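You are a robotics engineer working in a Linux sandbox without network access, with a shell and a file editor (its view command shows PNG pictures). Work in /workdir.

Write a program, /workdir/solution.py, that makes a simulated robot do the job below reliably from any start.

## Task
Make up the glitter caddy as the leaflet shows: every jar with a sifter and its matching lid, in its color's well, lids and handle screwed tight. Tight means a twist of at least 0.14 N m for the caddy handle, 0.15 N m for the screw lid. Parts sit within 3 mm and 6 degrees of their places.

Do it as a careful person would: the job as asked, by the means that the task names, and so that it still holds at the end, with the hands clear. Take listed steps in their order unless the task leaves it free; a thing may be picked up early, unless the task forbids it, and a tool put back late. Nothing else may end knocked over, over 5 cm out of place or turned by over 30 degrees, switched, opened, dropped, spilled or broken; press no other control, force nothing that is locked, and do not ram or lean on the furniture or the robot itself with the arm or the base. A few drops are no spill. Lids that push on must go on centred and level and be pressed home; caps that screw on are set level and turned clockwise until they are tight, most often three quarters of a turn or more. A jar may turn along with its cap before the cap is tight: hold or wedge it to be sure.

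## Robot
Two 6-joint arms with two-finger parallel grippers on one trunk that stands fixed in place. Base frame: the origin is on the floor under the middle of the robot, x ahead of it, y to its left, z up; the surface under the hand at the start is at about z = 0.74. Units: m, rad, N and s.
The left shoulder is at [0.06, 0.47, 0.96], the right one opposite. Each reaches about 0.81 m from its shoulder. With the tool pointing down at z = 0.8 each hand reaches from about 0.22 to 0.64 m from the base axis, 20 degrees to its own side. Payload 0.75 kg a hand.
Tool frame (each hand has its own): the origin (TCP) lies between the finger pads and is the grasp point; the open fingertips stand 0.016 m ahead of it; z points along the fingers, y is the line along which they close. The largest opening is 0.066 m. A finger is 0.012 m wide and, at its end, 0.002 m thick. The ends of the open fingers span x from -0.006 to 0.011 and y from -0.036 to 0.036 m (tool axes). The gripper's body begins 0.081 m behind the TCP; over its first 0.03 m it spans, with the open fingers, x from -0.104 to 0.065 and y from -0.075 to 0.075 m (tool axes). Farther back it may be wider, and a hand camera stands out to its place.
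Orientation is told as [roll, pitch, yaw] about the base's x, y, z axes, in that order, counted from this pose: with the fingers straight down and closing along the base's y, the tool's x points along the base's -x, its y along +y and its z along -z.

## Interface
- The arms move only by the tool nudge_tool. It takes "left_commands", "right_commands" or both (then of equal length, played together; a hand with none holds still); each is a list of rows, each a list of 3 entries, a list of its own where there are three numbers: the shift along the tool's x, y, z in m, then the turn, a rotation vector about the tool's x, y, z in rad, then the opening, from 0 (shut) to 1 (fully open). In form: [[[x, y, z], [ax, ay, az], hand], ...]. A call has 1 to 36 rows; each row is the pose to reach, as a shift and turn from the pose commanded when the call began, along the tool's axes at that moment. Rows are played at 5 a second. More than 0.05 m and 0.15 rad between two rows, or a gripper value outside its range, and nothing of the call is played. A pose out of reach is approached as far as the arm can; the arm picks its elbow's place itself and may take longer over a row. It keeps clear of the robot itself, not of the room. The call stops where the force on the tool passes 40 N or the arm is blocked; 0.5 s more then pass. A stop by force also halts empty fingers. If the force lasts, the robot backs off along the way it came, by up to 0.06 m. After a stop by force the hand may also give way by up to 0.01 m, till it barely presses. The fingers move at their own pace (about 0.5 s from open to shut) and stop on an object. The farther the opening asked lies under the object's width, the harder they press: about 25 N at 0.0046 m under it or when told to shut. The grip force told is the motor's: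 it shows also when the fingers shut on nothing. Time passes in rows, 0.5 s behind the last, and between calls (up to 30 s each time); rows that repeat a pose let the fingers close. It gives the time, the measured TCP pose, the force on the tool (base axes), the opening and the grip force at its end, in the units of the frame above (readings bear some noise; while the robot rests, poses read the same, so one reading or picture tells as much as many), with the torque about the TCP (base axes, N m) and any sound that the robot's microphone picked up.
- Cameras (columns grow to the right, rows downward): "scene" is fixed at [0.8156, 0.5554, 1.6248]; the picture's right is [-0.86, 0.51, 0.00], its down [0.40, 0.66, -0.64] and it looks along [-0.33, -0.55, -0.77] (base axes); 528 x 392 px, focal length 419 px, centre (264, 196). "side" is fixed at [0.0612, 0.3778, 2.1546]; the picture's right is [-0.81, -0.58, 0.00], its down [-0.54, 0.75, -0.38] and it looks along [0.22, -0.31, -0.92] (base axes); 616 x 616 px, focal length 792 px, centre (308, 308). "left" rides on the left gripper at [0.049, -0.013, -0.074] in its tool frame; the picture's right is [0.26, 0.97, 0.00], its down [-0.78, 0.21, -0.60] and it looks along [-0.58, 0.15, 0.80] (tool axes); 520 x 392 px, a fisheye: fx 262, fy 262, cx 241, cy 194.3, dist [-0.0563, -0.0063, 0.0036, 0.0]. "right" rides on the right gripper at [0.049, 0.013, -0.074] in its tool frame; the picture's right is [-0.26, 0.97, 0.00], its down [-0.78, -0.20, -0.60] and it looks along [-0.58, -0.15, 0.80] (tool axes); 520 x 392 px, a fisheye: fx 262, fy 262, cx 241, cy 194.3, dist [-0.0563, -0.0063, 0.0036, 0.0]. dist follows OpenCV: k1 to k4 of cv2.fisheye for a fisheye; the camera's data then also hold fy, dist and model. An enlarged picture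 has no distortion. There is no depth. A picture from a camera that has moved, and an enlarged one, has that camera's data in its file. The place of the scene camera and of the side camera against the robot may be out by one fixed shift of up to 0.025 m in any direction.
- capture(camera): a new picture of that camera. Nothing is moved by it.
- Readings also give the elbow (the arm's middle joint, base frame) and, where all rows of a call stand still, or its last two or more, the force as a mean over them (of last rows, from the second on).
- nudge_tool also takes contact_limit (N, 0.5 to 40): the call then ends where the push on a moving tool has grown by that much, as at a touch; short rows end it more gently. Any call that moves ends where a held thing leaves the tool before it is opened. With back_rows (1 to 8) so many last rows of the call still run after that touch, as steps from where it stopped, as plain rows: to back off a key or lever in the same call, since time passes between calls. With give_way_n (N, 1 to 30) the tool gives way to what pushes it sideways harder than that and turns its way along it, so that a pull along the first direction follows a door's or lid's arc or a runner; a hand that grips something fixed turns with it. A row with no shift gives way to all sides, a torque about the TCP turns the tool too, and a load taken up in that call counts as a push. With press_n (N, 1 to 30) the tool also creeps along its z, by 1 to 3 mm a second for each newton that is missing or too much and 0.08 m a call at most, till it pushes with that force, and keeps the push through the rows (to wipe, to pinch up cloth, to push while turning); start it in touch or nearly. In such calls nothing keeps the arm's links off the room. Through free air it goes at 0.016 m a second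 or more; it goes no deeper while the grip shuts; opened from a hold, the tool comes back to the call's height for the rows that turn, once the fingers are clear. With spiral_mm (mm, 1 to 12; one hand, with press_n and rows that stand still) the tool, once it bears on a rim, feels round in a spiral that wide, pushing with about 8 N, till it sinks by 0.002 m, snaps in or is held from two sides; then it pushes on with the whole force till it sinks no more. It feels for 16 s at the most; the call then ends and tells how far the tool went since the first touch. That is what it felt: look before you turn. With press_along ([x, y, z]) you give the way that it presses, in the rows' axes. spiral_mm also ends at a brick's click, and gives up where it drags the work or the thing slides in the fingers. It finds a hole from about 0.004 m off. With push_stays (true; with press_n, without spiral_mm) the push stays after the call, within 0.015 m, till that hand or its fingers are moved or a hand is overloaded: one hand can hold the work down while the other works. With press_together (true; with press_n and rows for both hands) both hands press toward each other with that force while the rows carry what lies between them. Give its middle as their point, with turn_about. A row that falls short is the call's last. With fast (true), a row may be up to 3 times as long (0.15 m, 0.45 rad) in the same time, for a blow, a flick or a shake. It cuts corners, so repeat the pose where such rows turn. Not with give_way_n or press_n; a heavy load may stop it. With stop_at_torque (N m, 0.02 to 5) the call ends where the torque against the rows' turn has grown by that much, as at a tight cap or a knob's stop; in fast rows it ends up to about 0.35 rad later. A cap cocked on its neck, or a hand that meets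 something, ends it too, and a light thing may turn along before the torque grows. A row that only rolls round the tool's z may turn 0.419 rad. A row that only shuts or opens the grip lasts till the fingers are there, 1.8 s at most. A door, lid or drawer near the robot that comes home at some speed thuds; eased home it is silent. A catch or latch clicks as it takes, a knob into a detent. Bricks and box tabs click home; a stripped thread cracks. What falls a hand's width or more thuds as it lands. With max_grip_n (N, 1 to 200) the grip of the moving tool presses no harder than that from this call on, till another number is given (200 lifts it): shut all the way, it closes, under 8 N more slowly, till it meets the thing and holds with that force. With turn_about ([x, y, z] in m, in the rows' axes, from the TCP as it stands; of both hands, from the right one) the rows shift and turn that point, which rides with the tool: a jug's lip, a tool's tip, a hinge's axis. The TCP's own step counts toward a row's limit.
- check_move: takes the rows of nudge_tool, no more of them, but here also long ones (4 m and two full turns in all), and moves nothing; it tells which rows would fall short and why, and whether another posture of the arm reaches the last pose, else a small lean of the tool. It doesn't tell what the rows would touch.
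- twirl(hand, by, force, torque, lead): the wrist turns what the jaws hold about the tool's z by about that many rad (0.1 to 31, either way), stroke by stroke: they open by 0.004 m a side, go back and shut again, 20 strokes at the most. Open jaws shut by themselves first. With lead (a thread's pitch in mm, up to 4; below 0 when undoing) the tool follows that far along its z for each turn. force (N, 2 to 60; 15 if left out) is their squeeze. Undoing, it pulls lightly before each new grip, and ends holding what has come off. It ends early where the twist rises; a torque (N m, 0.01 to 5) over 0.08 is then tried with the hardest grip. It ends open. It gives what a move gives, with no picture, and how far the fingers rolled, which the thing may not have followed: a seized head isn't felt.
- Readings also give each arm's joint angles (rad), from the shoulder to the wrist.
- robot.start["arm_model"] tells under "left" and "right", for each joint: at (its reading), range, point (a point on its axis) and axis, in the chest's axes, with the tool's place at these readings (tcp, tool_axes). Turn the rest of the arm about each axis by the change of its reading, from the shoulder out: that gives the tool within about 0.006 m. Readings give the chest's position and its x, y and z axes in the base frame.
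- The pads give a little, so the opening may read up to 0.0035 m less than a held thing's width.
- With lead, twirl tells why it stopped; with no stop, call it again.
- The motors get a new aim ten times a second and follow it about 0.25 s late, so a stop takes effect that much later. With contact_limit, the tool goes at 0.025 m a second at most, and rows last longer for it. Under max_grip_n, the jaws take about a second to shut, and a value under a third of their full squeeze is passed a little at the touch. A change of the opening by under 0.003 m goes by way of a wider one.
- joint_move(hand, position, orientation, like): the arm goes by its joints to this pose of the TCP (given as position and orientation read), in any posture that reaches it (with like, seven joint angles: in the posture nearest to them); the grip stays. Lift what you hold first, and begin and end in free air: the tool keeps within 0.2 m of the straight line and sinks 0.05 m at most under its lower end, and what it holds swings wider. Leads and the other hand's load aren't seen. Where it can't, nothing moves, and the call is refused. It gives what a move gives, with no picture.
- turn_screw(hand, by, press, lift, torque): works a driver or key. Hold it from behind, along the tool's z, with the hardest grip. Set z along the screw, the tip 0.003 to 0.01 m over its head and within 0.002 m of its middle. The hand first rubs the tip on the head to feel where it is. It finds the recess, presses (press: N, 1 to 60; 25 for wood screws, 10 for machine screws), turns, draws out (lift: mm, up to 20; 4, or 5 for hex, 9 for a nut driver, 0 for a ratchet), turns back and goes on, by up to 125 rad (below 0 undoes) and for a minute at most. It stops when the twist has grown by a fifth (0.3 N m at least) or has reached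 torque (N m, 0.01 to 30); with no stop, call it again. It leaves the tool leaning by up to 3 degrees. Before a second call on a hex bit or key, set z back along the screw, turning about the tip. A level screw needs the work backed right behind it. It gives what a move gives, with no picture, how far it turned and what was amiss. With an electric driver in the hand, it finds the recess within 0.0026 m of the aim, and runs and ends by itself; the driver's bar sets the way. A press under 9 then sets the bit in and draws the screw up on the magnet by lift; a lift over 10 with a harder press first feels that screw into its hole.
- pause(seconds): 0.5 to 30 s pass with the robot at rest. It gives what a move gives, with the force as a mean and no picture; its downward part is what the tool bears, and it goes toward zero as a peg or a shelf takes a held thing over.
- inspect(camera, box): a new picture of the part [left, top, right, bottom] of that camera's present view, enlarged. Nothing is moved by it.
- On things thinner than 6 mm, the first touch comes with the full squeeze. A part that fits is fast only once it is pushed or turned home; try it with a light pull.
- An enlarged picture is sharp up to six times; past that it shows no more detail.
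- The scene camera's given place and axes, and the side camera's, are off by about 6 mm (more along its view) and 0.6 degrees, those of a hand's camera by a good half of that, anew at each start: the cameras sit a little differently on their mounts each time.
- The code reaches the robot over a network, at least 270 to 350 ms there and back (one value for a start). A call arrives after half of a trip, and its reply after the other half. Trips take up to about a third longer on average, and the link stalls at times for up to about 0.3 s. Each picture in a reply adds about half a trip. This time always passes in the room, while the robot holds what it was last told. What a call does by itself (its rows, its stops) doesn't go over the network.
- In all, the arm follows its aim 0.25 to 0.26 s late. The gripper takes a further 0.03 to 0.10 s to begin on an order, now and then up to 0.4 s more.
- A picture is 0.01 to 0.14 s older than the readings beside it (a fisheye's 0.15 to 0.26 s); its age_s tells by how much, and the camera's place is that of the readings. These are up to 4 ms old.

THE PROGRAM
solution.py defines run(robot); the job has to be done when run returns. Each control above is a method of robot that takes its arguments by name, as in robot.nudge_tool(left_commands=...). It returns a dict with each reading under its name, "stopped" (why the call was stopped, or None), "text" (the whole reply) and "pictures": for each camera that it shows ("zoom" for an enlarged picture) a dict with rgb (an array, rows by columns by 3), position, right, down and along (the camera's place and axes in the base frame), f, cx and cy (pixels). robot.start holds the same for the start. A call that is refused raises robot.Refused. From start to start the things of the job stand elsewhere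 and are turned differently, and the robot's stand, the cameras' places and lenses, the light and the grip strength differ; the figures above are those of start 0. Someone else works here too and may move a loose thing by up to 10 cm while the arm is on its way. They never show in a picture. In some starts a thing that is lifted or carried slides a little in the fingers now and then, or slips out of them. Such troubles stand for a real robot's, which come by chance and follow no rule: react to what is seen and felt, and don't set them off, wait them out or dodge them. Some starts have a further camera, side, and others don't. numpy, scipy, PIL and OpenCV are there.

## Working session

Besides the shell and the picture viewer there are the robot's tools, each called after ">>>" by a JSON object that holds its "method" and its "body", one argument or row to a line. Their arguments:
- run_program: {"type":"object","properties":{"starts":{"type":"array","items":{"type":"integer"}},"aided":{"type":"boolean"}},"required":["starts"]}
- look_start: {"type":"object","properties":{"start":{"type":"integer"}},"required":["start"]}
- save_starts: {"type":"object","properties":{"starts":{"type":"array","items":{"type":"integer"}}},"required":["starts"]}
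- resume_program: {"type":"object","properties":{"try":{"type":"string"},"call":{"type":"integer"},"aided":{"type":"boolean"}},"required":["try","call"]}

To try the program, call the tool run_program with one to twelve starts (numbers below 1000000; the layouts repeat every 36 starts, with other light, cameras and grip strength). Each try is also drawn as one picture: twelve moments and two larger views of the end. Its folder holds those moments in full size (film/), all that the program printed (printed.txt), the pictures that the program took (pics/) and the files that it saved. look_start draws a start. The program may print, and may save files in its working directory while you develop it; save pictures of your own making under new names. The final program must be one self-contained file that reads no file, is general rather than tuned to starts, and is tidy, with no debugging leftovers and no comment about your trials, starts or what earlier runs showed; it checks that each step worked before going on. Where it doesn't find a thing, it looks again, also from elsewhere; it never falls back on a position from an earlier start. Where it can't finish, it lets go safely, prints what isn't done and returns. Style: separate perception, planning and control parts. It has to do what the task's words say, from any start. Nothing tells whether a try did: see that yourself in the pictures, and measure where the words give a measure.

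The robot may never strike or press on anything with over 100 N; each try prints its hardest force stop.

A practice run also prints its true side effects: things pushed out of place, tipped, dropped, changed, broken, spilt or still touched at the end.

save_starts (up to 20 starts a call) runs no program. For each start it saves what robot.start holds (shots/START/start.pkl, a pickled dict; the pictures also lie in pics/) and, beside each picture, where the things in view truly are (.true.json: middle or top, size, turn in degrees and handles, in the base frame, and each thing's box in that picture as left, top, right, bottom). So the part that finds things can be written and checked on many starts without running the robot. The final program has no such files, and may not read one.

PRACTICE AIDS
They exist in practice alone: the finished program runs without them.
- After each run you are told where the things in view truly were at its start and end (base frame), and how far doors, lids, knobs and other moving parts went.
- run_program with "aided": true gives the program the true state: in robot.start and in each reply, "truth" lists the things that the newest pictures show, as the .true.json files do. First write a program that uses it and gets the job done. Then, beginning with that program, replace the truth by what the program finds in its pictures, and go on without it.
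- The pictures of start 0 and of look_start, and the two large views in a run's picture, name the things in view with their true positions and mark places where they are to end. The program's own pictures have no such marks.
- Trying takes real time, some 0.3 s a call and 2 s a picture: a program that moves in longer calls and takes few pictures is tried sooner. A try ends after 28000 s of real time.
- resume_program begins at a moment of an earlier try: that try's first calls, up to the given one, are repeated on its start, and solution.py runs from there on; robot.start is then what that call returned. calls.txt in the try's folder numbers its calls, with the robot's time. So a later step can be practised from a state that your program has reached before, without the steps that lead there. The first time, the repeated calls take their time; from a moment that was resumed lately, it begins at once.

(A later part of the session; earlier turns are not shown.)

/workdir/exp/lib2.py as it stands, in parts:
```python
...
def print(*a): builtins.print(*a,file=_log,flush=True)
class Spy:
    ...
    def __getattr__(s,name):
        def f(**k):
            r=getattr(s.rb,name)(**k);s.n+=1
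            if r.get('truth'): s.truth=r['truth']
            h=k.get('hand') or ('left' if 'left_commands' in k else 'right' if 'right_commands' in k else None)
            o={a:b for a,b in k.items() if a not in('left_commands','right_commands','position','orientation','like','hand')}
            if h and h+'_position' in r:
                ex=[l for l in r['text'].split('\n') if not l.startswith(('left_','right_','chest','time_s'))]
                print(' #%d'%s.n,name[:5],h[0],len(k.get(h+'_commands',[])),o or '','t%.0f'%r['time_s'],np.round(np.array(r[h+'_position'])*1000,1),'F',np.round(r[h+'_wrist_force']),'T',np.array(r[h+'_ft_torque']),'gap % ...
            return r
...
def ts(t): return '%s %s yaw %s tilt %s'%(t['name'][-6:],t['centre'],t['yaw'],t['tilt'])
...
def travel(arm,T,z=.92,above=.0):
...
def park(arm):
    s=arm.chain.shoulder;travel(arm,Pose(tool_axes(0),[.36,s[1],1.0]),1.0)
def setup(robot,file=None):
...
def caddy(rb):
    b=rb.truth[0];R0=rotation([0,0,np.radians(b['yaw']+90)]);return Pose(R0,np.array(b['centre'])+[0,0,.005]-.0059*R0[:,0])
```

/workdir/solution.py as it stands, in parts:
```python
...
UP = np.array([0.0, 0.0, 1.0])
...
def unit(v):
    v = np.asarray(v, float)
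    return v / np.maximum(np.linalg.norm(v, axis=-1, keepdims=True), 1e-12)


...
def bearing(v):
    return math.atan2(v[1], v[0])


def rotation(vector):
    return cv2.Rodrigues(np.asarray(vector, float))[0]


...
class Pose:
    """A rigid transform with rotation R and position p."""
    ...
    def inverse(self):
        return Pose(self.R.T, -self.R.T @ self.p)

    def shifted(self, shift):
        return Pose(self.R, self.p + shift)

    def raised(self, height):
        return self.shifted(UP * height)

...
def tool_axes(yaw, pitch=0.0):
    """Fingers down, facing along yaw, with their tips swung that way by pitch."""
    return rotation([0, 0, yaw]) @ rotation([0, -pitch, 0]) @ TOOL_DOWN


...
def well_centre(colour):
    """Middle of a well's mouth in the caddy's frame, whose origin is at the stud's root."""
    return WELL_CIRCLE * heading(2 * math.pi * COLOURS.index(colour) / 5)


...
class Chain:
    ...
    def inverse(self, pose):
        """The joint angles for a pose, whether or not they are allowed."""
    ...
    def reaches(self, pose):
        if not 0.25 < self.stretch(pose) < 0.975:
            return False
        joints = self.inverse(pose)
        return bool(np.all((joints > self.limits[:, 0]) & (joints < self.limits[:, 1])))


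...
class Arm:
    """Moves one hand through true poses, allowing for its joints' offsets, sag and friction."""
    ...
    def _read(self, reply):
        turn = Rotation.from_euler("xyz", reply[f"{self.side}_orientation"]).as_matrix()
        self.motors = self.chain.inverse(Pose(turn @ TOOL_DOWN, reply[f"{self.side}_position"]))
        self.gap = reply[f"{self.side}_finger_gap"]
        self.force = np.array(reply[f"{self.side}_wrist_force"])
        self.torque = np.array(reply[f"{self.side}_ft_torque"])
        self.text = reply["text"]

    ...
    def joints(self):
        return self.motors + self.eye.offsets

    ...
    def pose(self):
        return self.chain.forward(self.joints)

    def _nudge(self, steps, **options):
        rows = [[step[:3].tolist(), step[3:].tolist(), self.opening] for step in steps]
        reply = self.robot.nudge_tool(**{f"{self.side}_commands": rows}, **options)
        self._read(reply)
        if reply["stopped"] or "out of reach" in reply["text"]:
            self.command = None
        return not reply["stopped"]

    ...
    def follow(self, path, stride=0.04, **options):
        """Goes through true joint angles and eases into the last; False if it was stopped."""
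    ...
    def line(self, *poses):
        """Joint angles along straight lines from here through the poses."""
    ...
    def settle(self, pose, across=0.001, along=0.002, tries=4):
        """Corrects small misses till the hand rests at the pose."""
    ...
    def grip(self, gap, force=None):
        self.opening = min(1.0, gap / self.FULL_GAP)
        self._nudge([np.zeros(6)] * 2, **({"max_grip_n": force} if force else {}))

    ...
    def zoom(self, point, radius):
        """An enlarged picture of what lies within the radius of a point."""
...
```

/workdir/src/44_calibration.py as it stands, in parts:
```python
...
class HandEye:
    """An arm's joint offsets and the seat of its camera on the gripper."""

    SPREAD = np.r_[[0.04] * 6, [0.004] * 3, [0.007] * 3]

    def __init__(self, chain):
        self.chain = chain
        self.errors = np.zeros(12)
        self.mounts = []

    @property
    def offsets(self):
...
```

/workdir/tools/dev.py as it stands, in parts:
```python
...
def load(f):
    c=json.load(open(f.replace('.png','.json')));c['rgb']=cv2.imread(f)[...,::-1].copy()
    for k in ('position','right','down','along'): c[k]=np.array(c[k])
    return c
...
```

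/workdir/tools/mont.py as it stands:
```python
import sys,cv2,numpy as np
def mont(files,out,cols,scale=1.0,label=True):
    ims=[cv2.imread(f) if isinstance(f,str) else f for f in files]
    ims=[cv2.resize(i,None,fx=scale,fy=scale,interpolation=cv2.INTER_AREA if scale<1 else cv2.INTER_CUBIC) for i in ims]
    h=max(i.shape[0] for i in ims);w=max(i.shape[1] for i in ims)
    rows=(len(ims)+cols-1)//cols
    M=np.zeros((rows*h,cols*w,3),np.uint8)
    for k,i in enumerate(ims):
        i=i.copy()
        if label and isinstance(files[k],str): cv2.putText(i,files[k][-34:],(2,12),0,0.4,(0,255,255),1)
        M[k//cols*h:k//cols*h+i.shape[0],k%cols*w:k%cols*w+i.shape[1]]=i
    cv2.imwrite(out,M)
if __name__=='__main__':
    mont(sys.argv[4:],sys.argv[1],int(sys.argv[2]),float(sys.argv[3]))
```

>>> {"method": "run_program", "body": {
  "starts": [18,10],
  "aided": true
}}

```text
start 18: the program ran to its end; ended at 89 s after 35 calls; force stops 0; side effects: none; picture: runs/010_start18/film.png
truly, at the start (base frame, m): caddy base middle [0.506, -0.061, 0.765], turned -87.0 degrees; sifter middle [0.324, 0.15, 0.756], turned 66.0 degrees; sealed glitter jar middle [0.306, 0.316, 0.776], turned -90.0 degrees; sifter middle [0.396, 0.096, 0.756], turned 106.0 degrees; sealed glitter jar middle [0.559, 0.259, 0.776], turned 92.0 degrees; sifter middle [0.32, -0.231, 0.756], turned -1.0 degrees; sealed glitter jar middle [0.448, 0.378, 0.776], turned -116.0 degrees; sifter middle [0.297, -0.177, 0.756], turned 19.0 degrees; sealed glitter jar middle [0.401, 0.286, 0.776], turned -164.0 degrees; sifter middle [0.548, -0.463, 0.756], turned -97.0 degrees; sealed glitter jar middle [0.303, -0.054, 0.776], turned -5.0 degrees; caddy handle middle [0.601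, -0.38, 0.804], turned -26.0 degrees; screw lid middle [0.451, -0.387, 0.759], turned -96.0 degrees; screw lid middle [0.723, -0.308, 0.751], turned 67.0 degrees; screw lid middle [0.352, -0.437, 0.759], turned -16.0 degrees; screw lid middle [0.583, -0.219, 0.759], turned -42.0 degrees
truly, at the end (base frame, m): caddy base middle [0.506, -0.061, 0.765], turned -87.0 degrees; sifter middle [0.324, 0.15, 0.756], turned 66.0 degrees; sealed glitter jar middle [0.306, 0.316, 0.776], turned -90.0 degrees; sifter middle [0.396, 0.096, 0.756], turned 106.0 degrees; sealed glitter jar middle [0.559, 0.259, 0.776], turned 92.0 degrees; sifter middle [0.32, -0.231, 0.756], turned -1.0 degrees; sealed glitter jar middle [0.448, 0.378, 0.776], turned -116.0 degrees; sifter middle [0.297, -0.177, 0.756], turned 19.0 degrees; sealed glitter jar middle [0.401, 0.286, 0.776], turned -164.0 degrees; sifter middle [0.548, -0.463, 0.756], turned -97.0 degrees; sealed glitter jar middle [0.303, -0.054, 0.776], turned -5.0 degrees; caddy handle middle [0.601, -0.38, 0.804], turned -26.0 degrees; screw lid middle [0.451, -0.387, 0.759], turned -96.0 degrees; screw lid middle [0.723, -0.308, 0.751], turned 67.0 degrees; screw lid middle [0.352, -0.437, 0.759], turned -16.0 degrees; screw lid middle [0.583, -0.219, 0.759], turned -42.0 degrees

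start 10: the program ran to its end; ended at 92 s after 36 calls; force stops 0; side effects: none; picture: runs/010_start10/film.png
truly, at the start (base frame, m): caddy base middle [0.486, -0.05, 0.765], turned -90.0 degrees; sifter middle [0.28, 0.372, 0.754], turned 60.0 degrees; sealed glitter jar middle [0.528, 0.281, 0.776], turned -132.0 degrees; sifter middle [0.349, 0.217, 0.756], turned -116.0 degrees; sealed glitter jar middle [0.287, 0.084, 0.776], turned -48.0 degrees; sifter middle [0.443, -0.192, 0.756], turned -72.0 degrees; sealed glitter jar middle [0.268, 0.277, 0.772], turned -171.0 degrees; sifter middle [0.3, -0.198, 0.756], turned -23.0 degrees; sealed glitter jar middle [0.431, 0.225, 0.776], turned 146.0 degrees; sifter middle [0.29, -0.042, 0.756], turned -3.0 degrees; sealed glitter jar middle [0.489, 0.126, 0.776], turned -52.0 degrees; caddy handle middle [0.402, -0.542, 0.796], turned -18.0 degrees; screw lid middle [0.486, -0.43, 0.759], turned -71.0 degrees; screw lid middle [0.342, -0.381, 0.759], turned -174.0 degrees; screw lid middle [0.415, -0.288, 0.759], turned 154.0 degrees; screw lid middle [0.554, -0.298, 0.759], turned 114.0 degrees
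truly, at the end (base frame, m): caddy base middle [0.486, -0.05, 0.765], turned -90.0 degrees; sifter middle [0.28, 0.372, 0.754], turned 60.0 degrees; sealed glitter jar middle [0.528, 0.281, 0.776], turned -132.0 degrees; sifter middle [0.349, 0.217, 0.756], turned -116.0 degrees; sealed glitter jar middle [0.287, 0.084, 0.776], turned -48.0 degrees; sifter middle [0.443, -0.192, 0.756], turned -72.0 degrees; sealed glitter jar middle [0.268, 0.277, 0.772], turned -171.0 degrees; sifter middle [0.3, -0.198, 0.756], turned -23.0 degrees; sealed glitter jar middle [0.431, 0.225, 0.776], turned 146.0 degrees; sifter middle [0.29, -0.042, 0.756], turned -3.0 degrees; sealed glitter jar middle [0.489, 0.126, 0.776], turned -52.0 degrees; caddy handle middle [0.402, -0.542, 0.796], turned -18.0 degrees; screw lid middle [0.486, -0.43, 0.759], turned -71.0 degrees; screw lid middle [0.342, -0.381, 0.759], turned -174.0 degrees; screw lid middle [0.415, -0.288, 0.759], turned 154.0 degrees; screw lid middle [0.554, -0.298, 0.759], turned 114.0 degrees
```

```bash
cd /workdir && grep -v '^ #' runs/010_start18/log.txt; grep -v '^ #' runs/010_start10/log.txt | grep -v '^\[.\{30,40\}\]$' | grep -v sup; grep '^ #' runs/010_start18/log.txt | cut -c1-220 | head -8; grep -c reach runs/010_start*/log.txt
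```

```text
54 [1.89 0.13 0.1  0.04 0.05 0.41 0.56 0.59 0.75 0.07 0.24 0.32]
sup 0.9833333333333333 1.0
sup 0.8791666666666667 1.0
sup 0.8666666666666667 1.0
sup 0.9333333333333333 1.0
sup 0.9957446808510638 0.9791666666666666
sup 0.875 1.0
72 [1.94 0.11 0.09 0.03 0.05 0.41 0.56 0.53 0.7  0.07 0.24 0.32]
sup 0.14166666666666666 1.0
sup 0.8541666666666666 1.0
sup 1.0 1.0
sup 0.9708333333333333 1.0
sup 0.8874458874458875 0.9625
sup 1.0 1.0
cal 0.8256466388702393 [-2.46 -7.38 -0.41  0.    0.   -1.15]
[-0.04  0.17 -0.26 -0.03  0.    0.  ]
[ 0.03 -0.14 -0.14  0.03  0.01 -0.05]
[ 0.02 -0.15 -0.04 -0.08  0.01  0.07]
[ 0.11 -0.06  0.06 -0.06 -0.11  0.01]
[ 0.17 -0.17  0.3  -0.02 -0.09 -0.01]
[-0.3   0.34 -0.05 -0.17 -0.1   0.03]
[-0.32  0.22  0.83  0.29  0.01 -0.1 ]
[ 0.23 -0.18 -0.42 -0.25 -0.13  0.07]
[ 0.09 -0.11  0.3  -0.09 -0.23 -0.04]
[-0.33 -0.52 -0.01  0.13 -0.01 -0.06]
[ 0.32  0.75 -0.4   0.01 -0.26  0.08]
[ 0.45  0.05 -0.16 -3.09 -1.05 -1.4   0.1  -0.45  3.76  0.19  0.04 -0.02]
[ 0.18  0.33 -0.32 -2.74  2.64 -3.97 -1.59 -0.48 -2.38  0.23  0.17  0.  ]
CAL= [[0.00784, 0.00092, -0.00278, -0.05385, -0.01833, -0.02445, 0.0001, -0.00045, 0.00376, 0.00335, 0.00068, -0.00043], [0.00306, 0.00576, -0.00564, -0.04774, 0.04602, -0.06931, -0.00159, -0.00048, -0.00238, 0.00395, 0.003, 7e-05]]
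56 [1.91 0.12 0.09 0.04 0.05 0.41 0.49 0.48 0.84 0.06 0.24 0.32]
75 [1.95 0.11 0.08 0.03 0.05 0.41 0.53 0.48 0.71 0.07 0.24 0.32]
cal 1.0688433647155762 [ 0.67 -4.91 -1.23  0.    0.   -0.63]
[-0.47  0.17  0.03  0.02 -1.4  -7.91  1.62 -0.59  2.55  0.02 -0.31 -0.44]
[-0.3   0.45 -0.45 -1.07  2.01 -0.27 -3.44 -1.42 -1.46  0.14 -0.28 -0.19]
CAL= [[-0.00821, 0.00292, 0.00048, 0.00033, -0.02445, -0.13804, 0.00162, -0.00059, 0.00255, 0.00042, -0.00547, -0.00765], [-0.00521, 0.00789, -0.00781, -0.01874, 0.03511, -0.00466, -0.00344, -0.00142, -0.00146, 0.00244, -0.00486, -0.00331]]
 #1 joint r 0  t1 [ 403.2 -318.8 1078.2] F [-6. -3. -3.] T [ 0.02 -0.18 -0.02] gap 65.9/0  
 #2 nudge r 7  t3 [ 360.6 -468.5  999. ] F [7. 0. 1.] T [ 0.06  0.19 -0.04] gap 65.9/0  ["right joints allow a turn about the tool's z of: [2.967, -2.967]"]
 #3 joint l 0  t4 [348.5  47.  959.8] F [-1.  1.  2.] T [-0.04 -0.07  0.  ] gap 65.9/0  
 #4 nudge l 12  t8 [340.9  -1.4 977.1] F [ 4. -9. -1.] T [0.18 0.08 0.03] gap 65.9/0  ["left joints allow a turn about the tool's z of: [4.887, -1.047]"]
 #6 nudge l 11  t11 [364.  -69.1 905.9] F [-6. 13. -1.] T [-0.19  0.01 -0.07] gap 65.9/0  ["left joints allow a turn about the tool's z of: [4.189, -1.745]"]
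 #8 nudge l 16  t16 [320.7  83.4 912.9] F [ 2. -7. -2.] T [0.1  0.03 0.22] gap 65.9/0  ["left joints allow a turn about the tool's z of: [3.491, -2.618]"]
 #10 nudge l 18  t21 [302.  102.2 894.9] F [ 5. -4. -3.] T [ 0.05 -0.07 -0.02] gap 65.9/0  ["left joints allow a turn about the tool's z of: [2.793, -3.142]"]
 #11 nudge l 7  t24 [368.8 109.2 933. ] F [ 5. -3. -3.] T [-0.06  0.04 -0.17] gap 65.9/0  ["left joints allow a turn about the tool's z of: [2.618, -3.316]"]
runs/010_start10/log.txt:0
runs/010_start18/log.txt:0
```

```bash
cd /workdir && sed -i 's/SPREAD = np.r_\[\[0.04\] \* 6, \[0.004\] \* 3, \[0.007\] \* 3\]/SPREAD = np.r_[[0.01] * 3, [0.06] * 3, [0.003] * 3, [0.005] * 3]/' src/44_calibration.py && ls runs/010_start18/pics | head -50 | tr '\n' ' ' && tail -3 runs/010_start18/calls.txt | cut -c1-200 && python3 tools/mont.py view/m.png 4 0.6 $(ls runs/010_start18/pics/*zoom.png) && echo ok
```

```text
000_left.json 000_left.png 000_right.json 000_right.png 000_scene.json 000_scene.png 000_side.json 000_side.png 006_zoom.json 006_zoom.png 008_zoom.json 008_zoom.png 011_zoom.json 011_zoom.png 015_zoom.json 015_zoom.png 019_zoom.json 019_zoom.png 022_zoom.json 022_zoom.png 029_zoom.json 029_zoom.png 033_zoom.json 033_zoom.png 036_zoom.json 036_zoom.png 038_zoom.json 038_zoom.png 042_zoom.json 042_zoom.png 045_zoom.json 045_zoom.png 33 84.9 s nudge_tool
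34 85.2 s inspect
35 89.1 s nudge_tool
ok
```

View /workdir/view/m.png

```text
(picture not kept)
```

```bash
cd /workdir && cat >> exp/lib2.py <<'EOF'
CAL18=[[0.00784, 0.00092, -0.00278, -0.05385, -0.01833, -0.02445, 0.0001, -0.00045, 0.00376, 0.00335, 0.00068, -0.00043], [0.00306, 0.00576, -0.00564, -0.04774, 0.04602, -0.06931, -0.00159, -0.00048, -0.00238, 0.00395, 0.003, 7e-05]]
G=Pose(rotation([0,0,np.radians(-.85)]),[-.001,0,0])
def tp(rb,i): return G@np.array(rb.truth[i]['centre'])
def down(a,P,yaw=0,pitch=0): return Pose(tool_axes(bearing(P-a.chain.shoulder)+yaw,pitch),P)
def pick(rb,a,i,dz,yaw=0,force=25,gap=.066):
    T=down(a,tp(rb,i)+UP*dz,yaw);a.opening=gap/.066
    travel(a,T.raised(.05));a.follow(a.line(T.raised(.004)),stride=.012);a.settle(T,.0015);print('at',(a.pose.p-T.p)*1000)
    a.grip(0,force);print('rel',(tp(rb,i)-a.pose.p)*1000,ts(rb.truth[i]))
    a.follow(a.line(T.raised(.07)),stride=.02);print('rel',(tp(rb,i)-a.pose.p)*1000,ts(rb.truth[i]))
def bring(rb,a,i,P,yaw=0,gap=.003):
    """held thing's centre to P+gap"""
    rel=a.pose.inverse()@tp(rb,i);T=down(a,P,yaw);T=T.shifted(-T.R@rel)
    travel(a,T.raised(.03));rel=a.pose.inverse()@tp(rb,i);T=down(a,P,yaw);T=T.shifted(-T.R@rel)
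    a.zoom(a.pose.p+.02*a.pose.z,.07)
    a.follow(a.line(T.raised(gap+.002)),stride=.008);a.settle(T.raised(gap));print('miss',(tp(rb,i)-P)*1000,ts(rb.truth[i]))
    return T
def press(a,n=8,**k):
    a._nudge([np.zeros(6)]*n,**k);a.command=None
def leave(a,gap=.058):
    a.grip(gap);a._nudge([np.array([0,0,-.02*k,0,0,0]) for k in (1,2,3,4)]);a.command=None
EOF
cat > exp/e6.py <<'EOF'
def run(robot):
    rb,L,a=setup(robot,CAL18);park(L)
    C=G@caddy(rb);w=C.R@well_centre('blue');u=unit(w)
    T=Pose(tool_axes(bearing(u)+np.pi/2),C.p+w+u*.031+UP*.004);a.opening=.6
    print(a.chain.reaches(T),a.chain.inverse(T))
    travel(a,T.raised(.04));a.follow(a.line(T.raised(.003)),stride=.012);a.settle(T,.002);a.grip(0,25);print(ts(rb.truth[0]))
    a.follow(a.line(a.pose.shifted([.44-C.p[0],-.14-C.p[1],0])),stride=.01);print(ts(rb.truth[0]));leave(a,.04);print(ts(rb.truth[0]))
    pick(rb,a,10,.016)
    C=G@caddy(rb);W=C@well_centre('purple')
    T=bring(rb,a,10,W+UP*.028)
    press(a,10,press_n=6);print((tp(rb,10)-W)*1000,ts(rb.truth[10]),ts(rb.truth[0]))
    press(a,5,press_n=15);print((tp(rb,10)-W)*1000,ts(rb.truth[10]),ts(rb.truth[0]))
    leave(a);print((tp(rb,10)-W)*1000,ts(rb.truth[10]),ts(rb.truth[0]))
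    a.zoom(W,.08)
    pick(rb,a,5,.015)
    J=tp(rb,10);T=bring(rb,a,5,J+UP*.036)
    for n in (3,8,15,25):
        press(a,10,press_n=n);print((tp(rb,5)-tp(rb,10))*1000,ts(rb.truth[5]),ts(rb.truth[10]))
    leave(a);print((tp(rb,5)-tp(rb,10))*1000,ts(rb.truth[5]),ts(rb.truth[10]))
    a.zoom(J,.06)
    pick(rb,a,12,.009)
    T=bring(rb,a,12,tp(rb,5)+UP*.019)
    for n in (3,8):
        press(a,10,press_n=n);print((tp(rb,12)-tp(rb,10))*1000,ts(rb.truth[12]),ts(rb.truth[10]))
    for k in range(5):
        r=rb.twirl(hand='right',by=2.0,force=20,torque=.2,lead=3);print((tp(rb,12)-tp(rb,10))*1000,ts(rb.truth[12]),ts(rb.truth[10]),ts(rb.truth[0]))
    leave(a);a.zoom(J,.06)
EOF
cat src/*.py exp/lib2.py exp/e6.py > solution.py && sed -i "s/'left_','right_','chest','time_s'/'left_','right_','chest','time_s','left joints','right joints'/" exp/lib2.py solution.py && python3 -c "import solution"
```

```text
(no output)
```

>>> {"method": "run_program", "body": {
  "starts": [18],
  "aided": true
}}

```text
start 18: the program ran to its end; ended at 310 s after 59 calls; force stops 0; side effects: none; picture: runs/011_start18/film.png
truly, at the start (base frame, m): caddy base middle [0.506, -0.061, 0.765], turned -87.0 degrees; sifter middle [0.324, 0.15, 0.756], turned 66.0 degrees; sealed glitter jar middle [0.306, 0.316, 0.776], turned -90.0 degrees; sifter middle [0.396, 0.096, 0.756], turned 106.0 degrees; sealed glitter jar middle [0.559, 0.259, 0.776], turned 92.0 degrees; sifter middle [0.32, -0.231, 0.756], turned -1.0 degrees; sealed glitter jar middle [0.448, 0.378, 0.776], turned -116.0 degrees; sifter middle [0.297, -0.177, 0.756], turned 19.0 degrees; sealed glitter jar middle [0.401, 0.286, 0.776], turned -164.0 degrees; sifter middle [0.548, -0.463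, 0.756], turned -97.0 degrees; sealed glitter jar middle [0.303, -0.054, 0.776], turned -5.0 degrees; caddy handle middle [0.601, -0.38, 0.804], turned -26.0 degrees; screw lid middle [0.451, -0.387, 0.759], turned -96.0 degrees; screw lid middle [0.723, -0.308, 0.751], turned 67.0 degrees; screw lid middle [0.352, -0.437, 0.759], turned -16.0 degrees; screw lid middle [0.583, -0.219, 0.759], turned -42.0 degrees
truly, at the end (base frame, m): caddy base middle [0.447, -0.127, 0.765], turned -85.0 degrees; sifter middle [0.324, 0.15, 0.756], turned 66.0 degrees; sealed glitter jar middle [0.306, 0.316, 0.776], turned -90.0 degrees; sifter middle [0.396, 0.096, 0.756], turned 106.0 degrees; sealed glitter jar middle [0.559, 0.259, 0.776], turned 92.0 degrees; sifter middle [0.468, -0.185, 0.812], turned -4.0 degrees; sealed glitter jar middle [0.448, 0.378, 0.776], turned -116.0 degrees; sifter middle [0.297, -0.177, 0.756], turned 19.0 degrees; sealed glitter jar middle [0.401, 0.286, 0.776], turned -164.0 degrees; sifter middle [0.548, -0.463, 0.756], turned -97.0 degrees; sealed glitter jar middle [0.467, -0.185, 0.782], turned 161.0 degrees; caddy handle middle [0.601, -0.38, 0.804], turned -26.0 degrees; screw lid middle [0.469, -0.186, 0.811], turned -139.0 degrees; screw lid middle [0.723, -0.308, 0.751], turned 67.0 degrees; screw lid middle [0.352, -0.437, 0.759], turned -16.0 degrees; screw lid middle [0.583, -0.219, 0.759], turned -42.0 degrees
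```

```bash
cd /workdir && cut -c1-420 runs/011_start18/log.txt
```

```text
 #1 joint l 0  t1 [347.6  48.2 965.9] F [-6.  8. -3.] T [-0.19 -0.11 -0.02] gap 65.9/0  
 #2 nudge l 15  t5 [356.  478.9 997.2] F [ 7. -1.  2.] T [-0.03  0.24  0.05] gap 65.9/0  
True [0.76 0.76 1.39 0.   1.   1.66]
 #3 joint r 0  t6 [ 403.2 -318.7 1078. ] F [-6. -2. -3.] T [ 0.09 -0.17 -0.03] gap 65.9/0  
 #4 nudge r 14  t10 [ 424.8 -114.2  815.2] F [-2. -3.  2.] T [ 0.03 -0.08  0.04] gap 40.0/0  
 #5 nudge r 6  t12 [ 426.9 -116.6  778.2] F [1. 1. 4.] T [-0.14  0.14  0.  ] gap 40.0/0  
 #6 nudge r 2  t13 [ 427.2 -117.1  774.5] F [ 1. -0.  2.] T [-0.05  0.21 -0.03] gap 40.0/0  
 #7 nudge r 2 {'max_grip_n': 25} t15 [ 427.2 -117.2  773.7] F [-3. -3.  3.] T [ 0.15 -0.07 -0.07] gap 14.6/24  
y base [0.506, -0.061, 0.765] yaw -87.0 tilt 0
 #8 nudge r 12  t18 [ 370.9 -187.5  773.6] F [ 6.  6. -2.] T [-0.01  0.15 -0.03] gap 14.6/25  
y base [0.448, -0.129, 0.765] yaw -86.0 tilt 0
 #9 nudge r 2  t20 [ 370.4 -189.3  773.5] F [ 2.  2. -1.] T [ 0.1  -0.1  -0.04] gap 39.7/0  
 #10 nudge r 4  t21 [ 366.9 -195.2  847. ] F [ 1.  0. -5.] T [ 0.15 -0.09 -0.05] gap 39.7/0  
y base [0.448, -0.129, 0.765] yaw -86.0 tilt 0
 #11 joint r 0  t22 [ 363.6 -197.6  848.2] F [-0. -1. -2.] T [ 0.16 -0.12  0.01] gap 39.7/0  
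 #12 nudge r 24  t28 [299.1 -47.3 843.5] F [0. 1. 2.] T [-0.21  0.07  0.03] gap 65.6/0  
 #13 nudge r 6  t30 [299.2 -49.6 796.1] F [-2. -2.  2.] T [-0.08  0.09  0.  ] gap 65.6/0  
 #14 nudge r 2  t31 [299.1 -49.8 793. ] F [-2. -6.  2.] T [-0.04  0.1  -0.04] gap 65.6/0  
 #15 nudge r 2  t32 [299.4 -49.4 792.7] F [-4. -7.  0.] T [-0.02  0.07 -0.05] gap 65.6/0  
at [-0.61 -1.07 -0.97]
 #16 nudge r 2 {'max_grip_n': 25} t35 [300.1 -47.9 793.2] F [-4. -5.  3.] T [-0.01  0.05  0.02] gap 42.9/23  
rel [ -0.05  -0.42 -15.48] er jar [0.303, -0.054, 0.776] yaw -5.0 tilt 0
 #17 nudge r 7  t37 [298.2 -51.2 857.2] F [ 1.  2. -5.] T [ 0.2  -0.08  0.01] gap 42.9/23  
rel [ -0.05  -0.81 -15.73] er jar [0.302, -0.058, 0.84] yaw -5.0 tilt 1
 #18 nudge r 11  t40 [ 465.3 -184.2  844.5] F [1. 1. 2.] T [-0.15  0.09  0.05] gap 42.9/23  
 #20 nudge r 6  t42 [ 464.1 -183.4  819.2] F [-0.  0.  1.] T [-0.04  0.11 -0.02] gap 42.9/22  
miss [-1.34 -0.08  4.  ] er jar [0.464, -0.187, 0.802] yaw -30.0 tilt 0
 #21 nudge r 10 {'press_n': 6} t45 [ 465.7 -182.5  799.6] F [-3. -3. 10.] T [-0.07  0.37  0.03] gap 42.9/23  
[ 0.67  0.89 12.  ] er jar [0.466, -0.186, 0.782] yaw -30.0 tilt 0 y base [0.448, -0.129, 0.765] yaw -86.0 tilt 0
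 #22 nudge r 5 {'press_n': 15} t47 [ 466.7 -182.1  799.1] F [-6. -7. 17.] T [-0.07  0.23  0.04] gap 42.7/23  
[ 1.67  0.87 12.  ] er jar [0.467, -0.186, 0.782] yaw -29.0 tilt 0 y base [0.448, -0.129, 0.765] yaw -86.0 tilt 0
 #23 nudge r 2  t48 [ 464.6 -183.2  789.4] F [-1. -1.  2.] T [-0.07  0.18  0.04] gap 57.8/0  
 #24 nudge r 4  t50 [ 458.1 -187.3  853.2] F [ 1.  1. -4.] T [ 0.16 -0.1  -0.05] gap 57.8/0  
[ 1.67  0.87 12.  ] er jar [0.467, -0.186, 0.782] yaw -29.0 tilt 0 y base [0.448, -0.129, 0.765] yaw -86.0 tilt 0
 #26 joint r 0  t52 [ 454.3 -189.5  853.4] F [-4. -2. -0.] T [ 0.12 -0.13 -0.02] gap 57.8/0  
 #27 nudge r 11  t55 [ 315.8 -225.9  821.2] F [2. 0. 3.] T [-0.08  0.18 -0.02] gap 65.8/0  
 #28 nudge r 6  t57 [ 317.3 -227.7  774.2] F [-1.  0.  3.] T [-0.15  0.1   0.04] gap 65.8/0  
at [-1.22 -0.43  1.97]
 #29 nudge r 2 {'max_grip_n': 25} t59 [ 317.5 -229.1  773.3] F [-1. -1.  1.] T [ 0.17 -0.12 -0.03] gap 34.7/23  
rel [  1.01   0.8  -16.06] sifter [0.32, -0.232, 0.756] yaw -2.0 tilt 0
 #30 nudge r 6  t61 [ 314.2 -228.6  836.4] F [-0.  1. -5.] T [ 0.11 -0.16  0.09] gap 34.7/23  
rel [  0.25   1.37 -15.43] sifter [0.317, -0.232, 0.82] yaw -2.0 tilt 1
 #31 nudge r 10  t64 [ 465.6 -185.3  864.7] F [-0. -1.  2.] T [-0.07  0.21 -0.02] gap 34.7/23  
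 #33 nudge r 6  t67 [ 465.3 -183.   839.3] F [1. 0. 3.] T [-0.07  0.16 -0.01] gap 34.7/22  
miss [ 1.   -0.01  4.  ] sifter [0.468, -0.186, 0.822] yaw -10.0 tilt 0
 #34 nudge r 10 {'press_n': 3} t70 [ 465.4 -182.   828.8] F [-1. -1.  8.] T [-0.01  0.07  0.  ] gap 34.7/23  
[ 0.01  1.   30.  ] sifter [0.467, -0.185, 0.812] yaw -10.0 tilt 0 er jar [0.467, -0.186, 0.782] yaw -29.0 tilt 0
 #35 nudge r 10 {'press_n': 8} t72 [ 465.5 -182.   828.7] F [-2. -1. 11.] T [-0.12  0.3   0.04] gap 34.7/23  
[ 0.01  1.   30.  ] sifter [0.467, -0.185, 0.812] yaw -10.0 tilt 0 er jar [0.467, -0.186, 0.782] yaw -29.0 tilt 0
 #36 nudge r 10 {'press_n': 15} t75 [ 467.2 -181.3  828.6] F [-0. -0. 17.] T [-0.31  0.18  0.06] gap 34.7/22  
[ 2.01  0.97 30.  ] sifter [0.469, -0.184, 0.812] yaw -10.0 tilt 2 er jar [0.467, -0.185, 0.782] yaw -29.0 tilt 2
 #37 nudge r 10 {'press_n': 25} t78 [ 469.2 -180.3  827.9] F [-7. -6. 26.] T [-0.35  0.2   0.07] gap 34.7/23  
[ 2.03  1.97 30.  ] sifter [0.47, -0.183, 0.813] yaw -10.0 tilt 4 er jar [0.468, -0.185, 0.783] yaw -29.0 tilt 4
 #38 nudge r 2  t80 [ 465.6 -181.1  811. ] F [ 0. -0.  2.] T [-0.08  0.17  0.02] gap 57.8/0  
 #39 nudge r 4  t81 [ 458.6 -187.5  874.4] F [ 1.  0. -4.] T [ 0.12 -0.13 -0.02] gap 57.8/0  
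[ 1.   -0.01 30.  ] sifter [0.467, -0.187, 0.812] yaw -9.0 tilt 0 er jar [0.466, -0.187, 0.782] yaw -28.0 tilt 0
 #41 joint r 0  t83 [ 455.2 -190.4  874.9] F [-5. -3. -0.] T [ 0.05 -0.17  0.  ] gap 57.8/0  
 #42 nudge r 12  t86 [ 450.3 -387.   817.9] F [0. 0. 3.] T [-0.08  0.17  0.04] gap 65.8/0  
 #43 nudge r 6  t88 [ 450.8 -387.6  771.7] F [1. 0. 3.] T [ 0.03  0.18 -0.1 ] gap 65.8/0  
 #44 nudge r 3  t89 [ 450.4 -387.2  768.8] F [1. 0. 4.] T [ 0.01  0.19 -0.04] gap 65.8/0  
at [-0.76  0.3  -0.63]
 #45 nudge r 2 {'max_grip_n': 25} t92 [ 449.5 -387.4  767.6] F [-0. -0.  2.] T [ 0.06 -0.06 -0.08] gap 43.4/23  
rel [ 1.59 -0.02 -7.23] ew lid [0.451, -0.387, 0.759] yaw -96.0 tilt 0
 #46 nudge r 7  t94 [ 447.7 -387.2  834. ] F [ 1. -0. -5.] T [ 0.01 -0.18  0.03] gap 43.4/23  
rel [ 1.02  0.01 -6.86] ew lid [0.449, -0.388, 0.826] yaw -96.0 tilt 0
 #47 nudge r 11  t97 [ 463.7 -182.1  869.6] F [0. 1. 3.] T [-0.16  0.13  0.02] gap 43.4/23  
 #49 nudge r 6  t99 [ 465.3 -184.4  844.4] F [0. 0. 2.] T [-0.06  0.2  -0.02] gap 43.4/23  
miss [ 1.   -0.01  5.  ] ew lid [0.468, -0.187, 0.836] yaw -73.0 tilt 1
 #50 nudge r 10 {'press_n': 3} t102 [ 466.  -184.2  829.3] F [-3. -2.  8.] T [-0.18  0.29  0.03] gap 43.4/22  
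[ 3.   -0.04 39.  ] ew lid [0.469, -0.187, 0.821] yaw -73.0 tilt 1 er jar [0.466, -0.187, 0.782] yaw -28.0 tilt 0
 #51 nudge r 10 {'press_n': 8} t105 [ 467.  -183.4  829. ] F [-2. -1. 10.] T [-0.13  0.35  0.05] gap 43.4/23  
[ 2.   -0.03 38.  ] ew lid [0.469, -0.186, 0.82] yaw -72.0 tilt 2 er jar [0.467, -0.186, 0.782] yaw -28.0 tilt 0
 #52 twirl r 0 {'by': 2.0, 'force': 20, 'torque': 0.2, 'lead': 3} t114 [ 464.8 -183.8  814.6] F [-6. -5.  0.] T [ 0.11 -0.14 -0.05] gap 65.9/0  ['fingers rolled: 2.007', 'strokes: 2']
[ 1.   -0.01 29.  ] ew lid [0.468, -0.186, 0.811] yaw 175.0 tilt 0 er jar [0.467, -0.186, 0.782] yaw -77.0 tilt 0 y base [0.449, -0.129, 0.765] yaw -86.0 tilt 0
 #53 twirl r 0 {'by': 2.0, 'force': 20, 'torque': 0.2, 'lead': 3} t140 [ 468.6 -182.4  817.9] F [2. 1. 1.] T [-0.09  0.07  0.04] gap 65.9/0  ['fingers rolled: 2.007', 'strokes: 3']
[ 1.01  0.99 29.  ] ew lid [0.468, -0.185, 0.811] yaw 63.0 tilt 0 er jar [0.467, -0.186, 0.782] yaw -79.0 tilt 0 y base [0.449, -0.129, 0.765] yaw -86.0 tilt 0
 #54 twirl r 0 {'by': 2.0, 'force': 20, 'torque': 0.2, 'lead': 3} t200 [ 469.1 -181.7  790.2] F [-3. -2.  2.] T [-0.09  0.14  0.08] gap 65.9/0  ['fingers rolled: 1.798', 'strokes: 4']
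[ 1.   -0.01 29.  ] ew lid [0.468, -0.187, 0.811] yaw -34.0 tilt 0 er jar [0.467, -0.187, 0.782] yaw -94.0 tilt 0 y base [0.449, -0.129, 0.765] yaw -86.0 tilt 0
 #55 twirl r 0 {'by': 2.0, 'force': 20, 'torque': 0.2, 'lead': 3} t264 [ 469.7 -176.9  789.5] F [1. 2. 1.] T [-0.03  0.09 -0.03] gap 65.4/0  ['fingers rolled: 1.798', 'strokes: 4']
[-1.    0.01 29.  ] ew lid [0.47, -0.185, 0.811] yaw -135.0 tilt 0 er jar [0.471, -0.185, 0.782] yaw 165.0 tilt 0 y base [0.451, -0.127, 0.765] yaw -85.0 tilt 0
 #56 twirl r 0 {'by': 2.0, 'force': 20, 'torque': 0.2, 'lead': 3} t306 [ 476.8 -180.8  785.5] F [3. 2. 1.] T [-0.17  0.18 -0.07] gap 56.5/18 the grip shut on nothing ['fingers rolled: 0.0', 'strokes: 0', 'stopped: the grip shut on nothing']
[-0.01 -1.   29.  ] ew lid [0.47, -0.185, 0.811] yaw -138.0 tilt 1 er jar [0.47, -0.184, 0.782] yaw 162.0 tilt 1 y base [0.449, -0.127, 0.765] yaw -84.0 tilt 0
 #57 nudge r 2  t308 [ 476.8 -180.4  785.5] F [3. 1. 1.] T [-0.13  0.08  0.03] gap 58.4/0  
 #58 nudge r 4  t309 [ 474.6 -186.9  854.1] F [ 1.  0. -4.] T [ 0.13 -0.1  -0.05] gap 58.2/0  
```

```bash
cd /workdir && cat > exp/e7.py <<'EOF'
def run(robot):
    rb,L,a=setup(robot,CAL18);a.opening=0
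    def st(): print((tp(rb,12)-tp(rb,10))*1000,'lid',rb.truth[12]['yaw'],rb.truth[12]['tilt'],'jar',rb.truth[10]['yaw'],rb.truth[10]['tilt'],'rel',(rb.truth[10]['yaw']-rb.truth[12]['yaw'])%360,ts(rb.truth[0]),'q6',a.joints[5].round(2))
    def roll(by,n,**k): a._nudge([np.array([0,0,0,0,0,by*(i+1)/n]) for i in range(n)],**k);a.command=None;st()
    a._nudge([np.array([0,0,-.02*k,0,0,0]) for k in (1,2)]);a.command=None
    bring(rb,a,12,tp(rb,5)+UP*.012,yaw=2.8);st()
    press(a,10,press_n=3);st()
    for k in range(4): roll(.35,3,press_n=5)
    for k in range(9): roll(.47,4,press_n=20)
EOF
cat src/*.py exp/lib2.py exp/e7.py > solution.py && python3 tools/mont.py view/m.png 3 0.8 $(ls runs/011_start18/pics/*zoom.png) && echo ok
```

```text
ok
```

>>> {"method": "resume_program", "body": {
  "try": "011_start18",
  "call": 49,
  "aided": true
}}

```text
start 18: the program crashed; ended at 99 s after 0 calls; force stops 0; side effects: caddy lid pink is still touched; picture: runs/012_start18/film.png
truly, at the start (base frame, m): caddy base middle [0.506, -0.061, 0.765], turned -87.0 degrees; sifter middle [0.324, 0.15, 0.756], turned 66.0 degrees; sealed glitter jar middle [0.306, 0.316, 0.776], turned -90.0 degrees; sifter middle [0.396, 0.096, 0.756], turned 106.0 degrees; sealed glitter jar middle [0.559, 0.259, 0.776], turned 92.0 degrees; sifter middle [0.32, -0.231, 0.756], turned -1.0 degrees; sealed glitter jar middle [0.448, 0.378, 0.776], turned -116.0 degrees; sifter middle [0.297, -0.177, 0.756], turned 19.0 degrees; sealed glitter jar middle [0.401, 0.286, 0.776], turned -164.0 degrees; sifter middle [0.548, -0.463, 0.756], turned -97.0 degrees; sealed glitter jar middle [0.303, -0.054, 0.776], turned -5.0 degrees; caddy handle middle [0.601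, -0.38, 0.804], turned -26.0 degrees; screw lid middle [0.451, -0.387, 0.759], turned -96.0 degrees; screw lid middle [0.723, -0.308, 0.751], turned 67.0 degrees; screw lid middle [0.352, -0.437, 0.759], turned -16.0 degrees; screw lid middle [0.583, -0.219, 0.759], turned -42.0 degrees
truly, at the end (base frame, m): caddy base middle [0.449, -0.129, 0.765], turned -86.0 degrees; sifter middle [0.324, 0.15, 0.756], turned 66.0 degrees; sealed glitter jar middle [0.306, 0.316, 0.776], turned -90.0 degrees; sifter middle [0.396, 0.096, 0.756], turned 106.0 degrees; sealed glitter jar middle [0.559, 0.259, 0.776], turned 92.0 degrees; sifter middle [0.467, -0.187, 0.812], turned -9.0 degrees; sealed glitter jar middle [0.448, 0.378, 0.776], turned -116.0 degrees; sifter middle [0.297, -0.177, 0.756], turned 19.0 degrees; sealed glitter jar middle [0.401, 0.286, 0.776], turned -164.0 degrees; sifter middle [0.548, -0.463, 0.756], turned -97.0 degrees; sealed glitter jar middle [0.466, -0.187, 0.782], turned -28.0 degrees; caddy handle middle [0.601, -0.38, 0.804], turned -26.0 degrees; screw lid middle [0.468, -0.187, 0.836], turned -73.0 degrees; screw lid middle [0.723, -0.308, 0.751], turned 67.0 degrees; screw lid middle [0.352, -0.437, 0.759], turned -16.0 degrees; screw lid middle [0.583, -0.219, 0.759], turned -42.0 degrees
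Traceback (most recent call last):
  File "solution.py", line 726, in run
    rb,L,a=setup(robot,CAL18);a.opening=0
           ~~~~~^^^^^^^^^^^^^
  File "solution.py", line 686, in setup
    rb=Spy(robot);L,R=Arm(rb,'left'),Arm(rb,'right')
                      ~~~^^^^^^^^^^^
  File "solution.py", line 535, in __init__
    self.eye.view(robot.start["pictures"][side], self.motors)
                  ~~~~~~~~~~~~~~~~~~~~~~~^^^^^^
KeyError: 'left'
```

View /workdir/view/m.png

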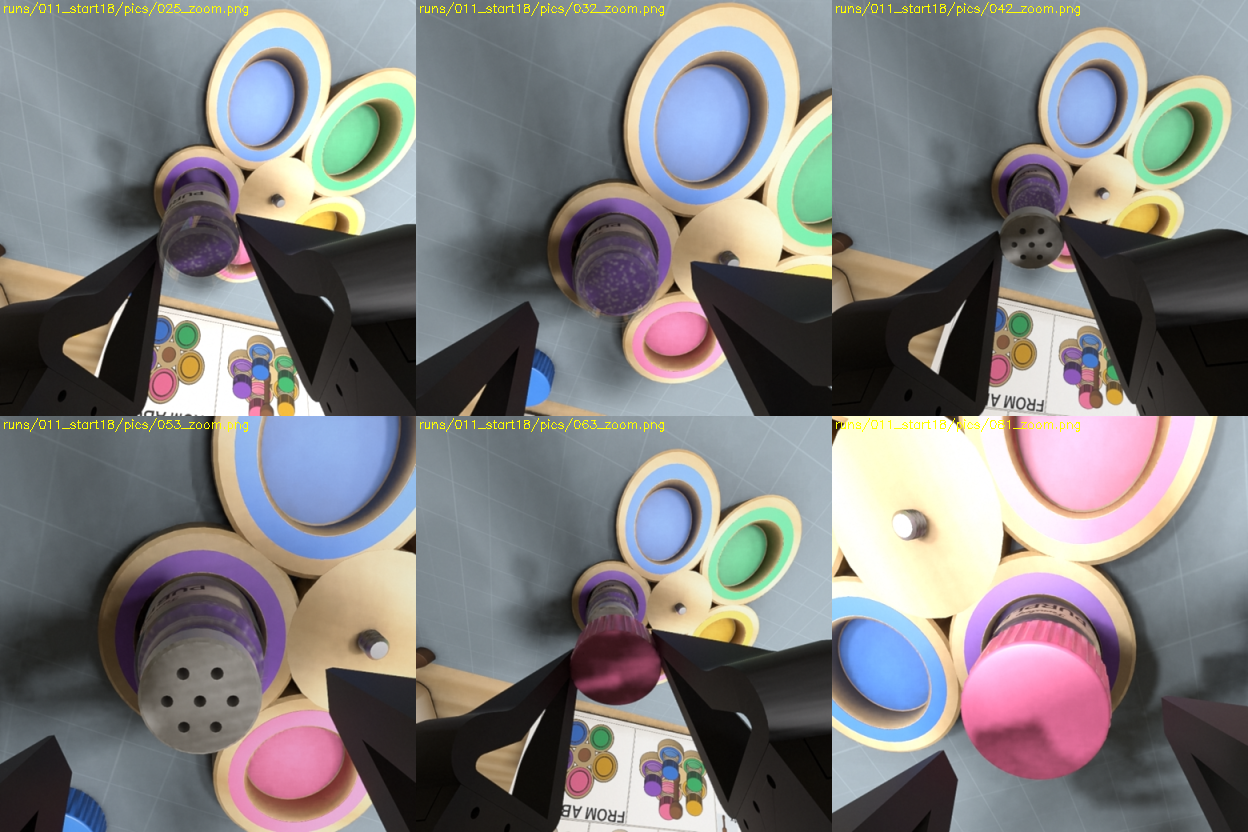

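```bash
cd /workdir && python3 - <<'EOF'
import pickle,numpy as np
d=pickle.load(open('shots/18/start.pkl','rb'))
P={h:{k:(v.tolist() if hasattr(v,'tolist') else v) for k,v in d['pictures'][h].items() if k!='rgb'} for h in('left','right')}
S={k:v for k,v in d.items() if k not in('pictures','text')}
open('exp/s18.py','w').write('S18=%r\nP18=%r\n'%(S,P)+'''
def resume(robot):
    rb=Spy(robot);now=rb.start
    for p in P18.values(): p['rgb']=np.zeros((392,520,3),np.uint8)
    rb.start=dict(S18,pictures=P18,text='');L,R=Arm(rb,'left'),Arm(rb,'right');L.eye.errors,R.eye.errors=np.array(CAL18)
    L._read(now);R._read(now);return rb,L,R
''')
EOF
sed -i 's/setup(robot,CAL18)/resume(robot)/' exp/e7.py; cat src/*.py exp/lib2.py exp/s18.py exp/e7.py > solution.py && python3 -c "import solution"
```

```text
(no output)
```

>>> {"method": "resume_program", "body": {
  "try": "011_start18",
  "call": 49,
  "aided": true
}}

```text
start 18: the program ran to its end; ended at 136 s after 20 calls; force stops 0; side effects: caddy jar purple is still touched; picture: runs/013_start18/film.png
truly, at the start (base frame, m): caddy base middle [0.506, -0.061, 0.765], turned -87.0 degrees; sifter middle [0.324, 0.15, 0.756], turned 66.0 degrees; sealed glitter jar middle [0.306, 0.316, 0.776], turned -90.0 degrees; sifter middle [0.396, 0.096, 0.756], turned 106.0 degrees; sealed glitter jar middle [0.559, 0.259, 0.776], turned 92.0 degrees; sifter middle [0.32, -0.231, 0.756], turned -1.0 degrees; sealed glitter jar middle [0.448, 0.378, 0.776], turned -116.0 degrees; sifter middle [0.297, -0.177, 0.756], turned 19.0 degrees; sealed glitter jar middle [0.401, 0.286, 0.776], turned -164.0 degrees; sifter middle [0.548, -0.463, 0.756], turned -97.0 degrees; sealed glitter jar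 middle [0.303, -0.054, 0.776], turned -5.0 degrees; caddy handle middle [0.601, -0.38, 0.804], turned -26.0 degrees; screw lid middle [0.451, -0.387, 0.759], turned -96.0 degrees; screw lid middle [0.723, -0.308, 0.751], turned 67.0 degrees; screw lid middle [0.352, -0.437, 0.759], turned -16.0 degrees; screw lid middle [0.583, -0.219, 0.759], turned -42.0 degrees
truly, at the end (base frame, m): caddy base middle [0.452, -0.127, 0.765], turned -87.0 degrees; sifter middle [0.324, 0.15, 0.756], turned 66.0 degrees; sealed glitter jar middle [0.306, 0.316, 0.776], turned -90.0 degrees; sifter middle [0.396, 0.096, 0.756], turned 106.0 degrees; sealed glitter jar middle [0.559, 0.259, 0.776], turned 92.0 degrees; sifter middle [0.469, -0.183, 0.811], turned 56.0 degrees; sealed glitter jar middle [0.448, 0.378, 0.776], turned -116.0 degrees; sifter middle [0.297, -0.177, 0.756], turned 19.0 degrees; sealed glitter jar middle [0.401, 0.286, 0.776], turned -164.0 degrees; sifter middle [0.548, -0.463, 0.756], turned -97.0 degrees; sealed glitter jar middle [0.469, -0.183, 0.782], turned 159.0 degrees; caddy handle middle [0.601, -0.38, 0.804], turned -26.0 degrees; screw lid middle [0.468, -0.184, 0.811], turned 143.0 degrees; screw lid middle [0.723, -0.308, 0.751], turned 67.0 degrees; screw lid middle [0.352, -0.437, 0.759], turned -16.0 degrees; screw lid middle [0.583, -0.219, 0.759], turned -42.0 degrees
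```

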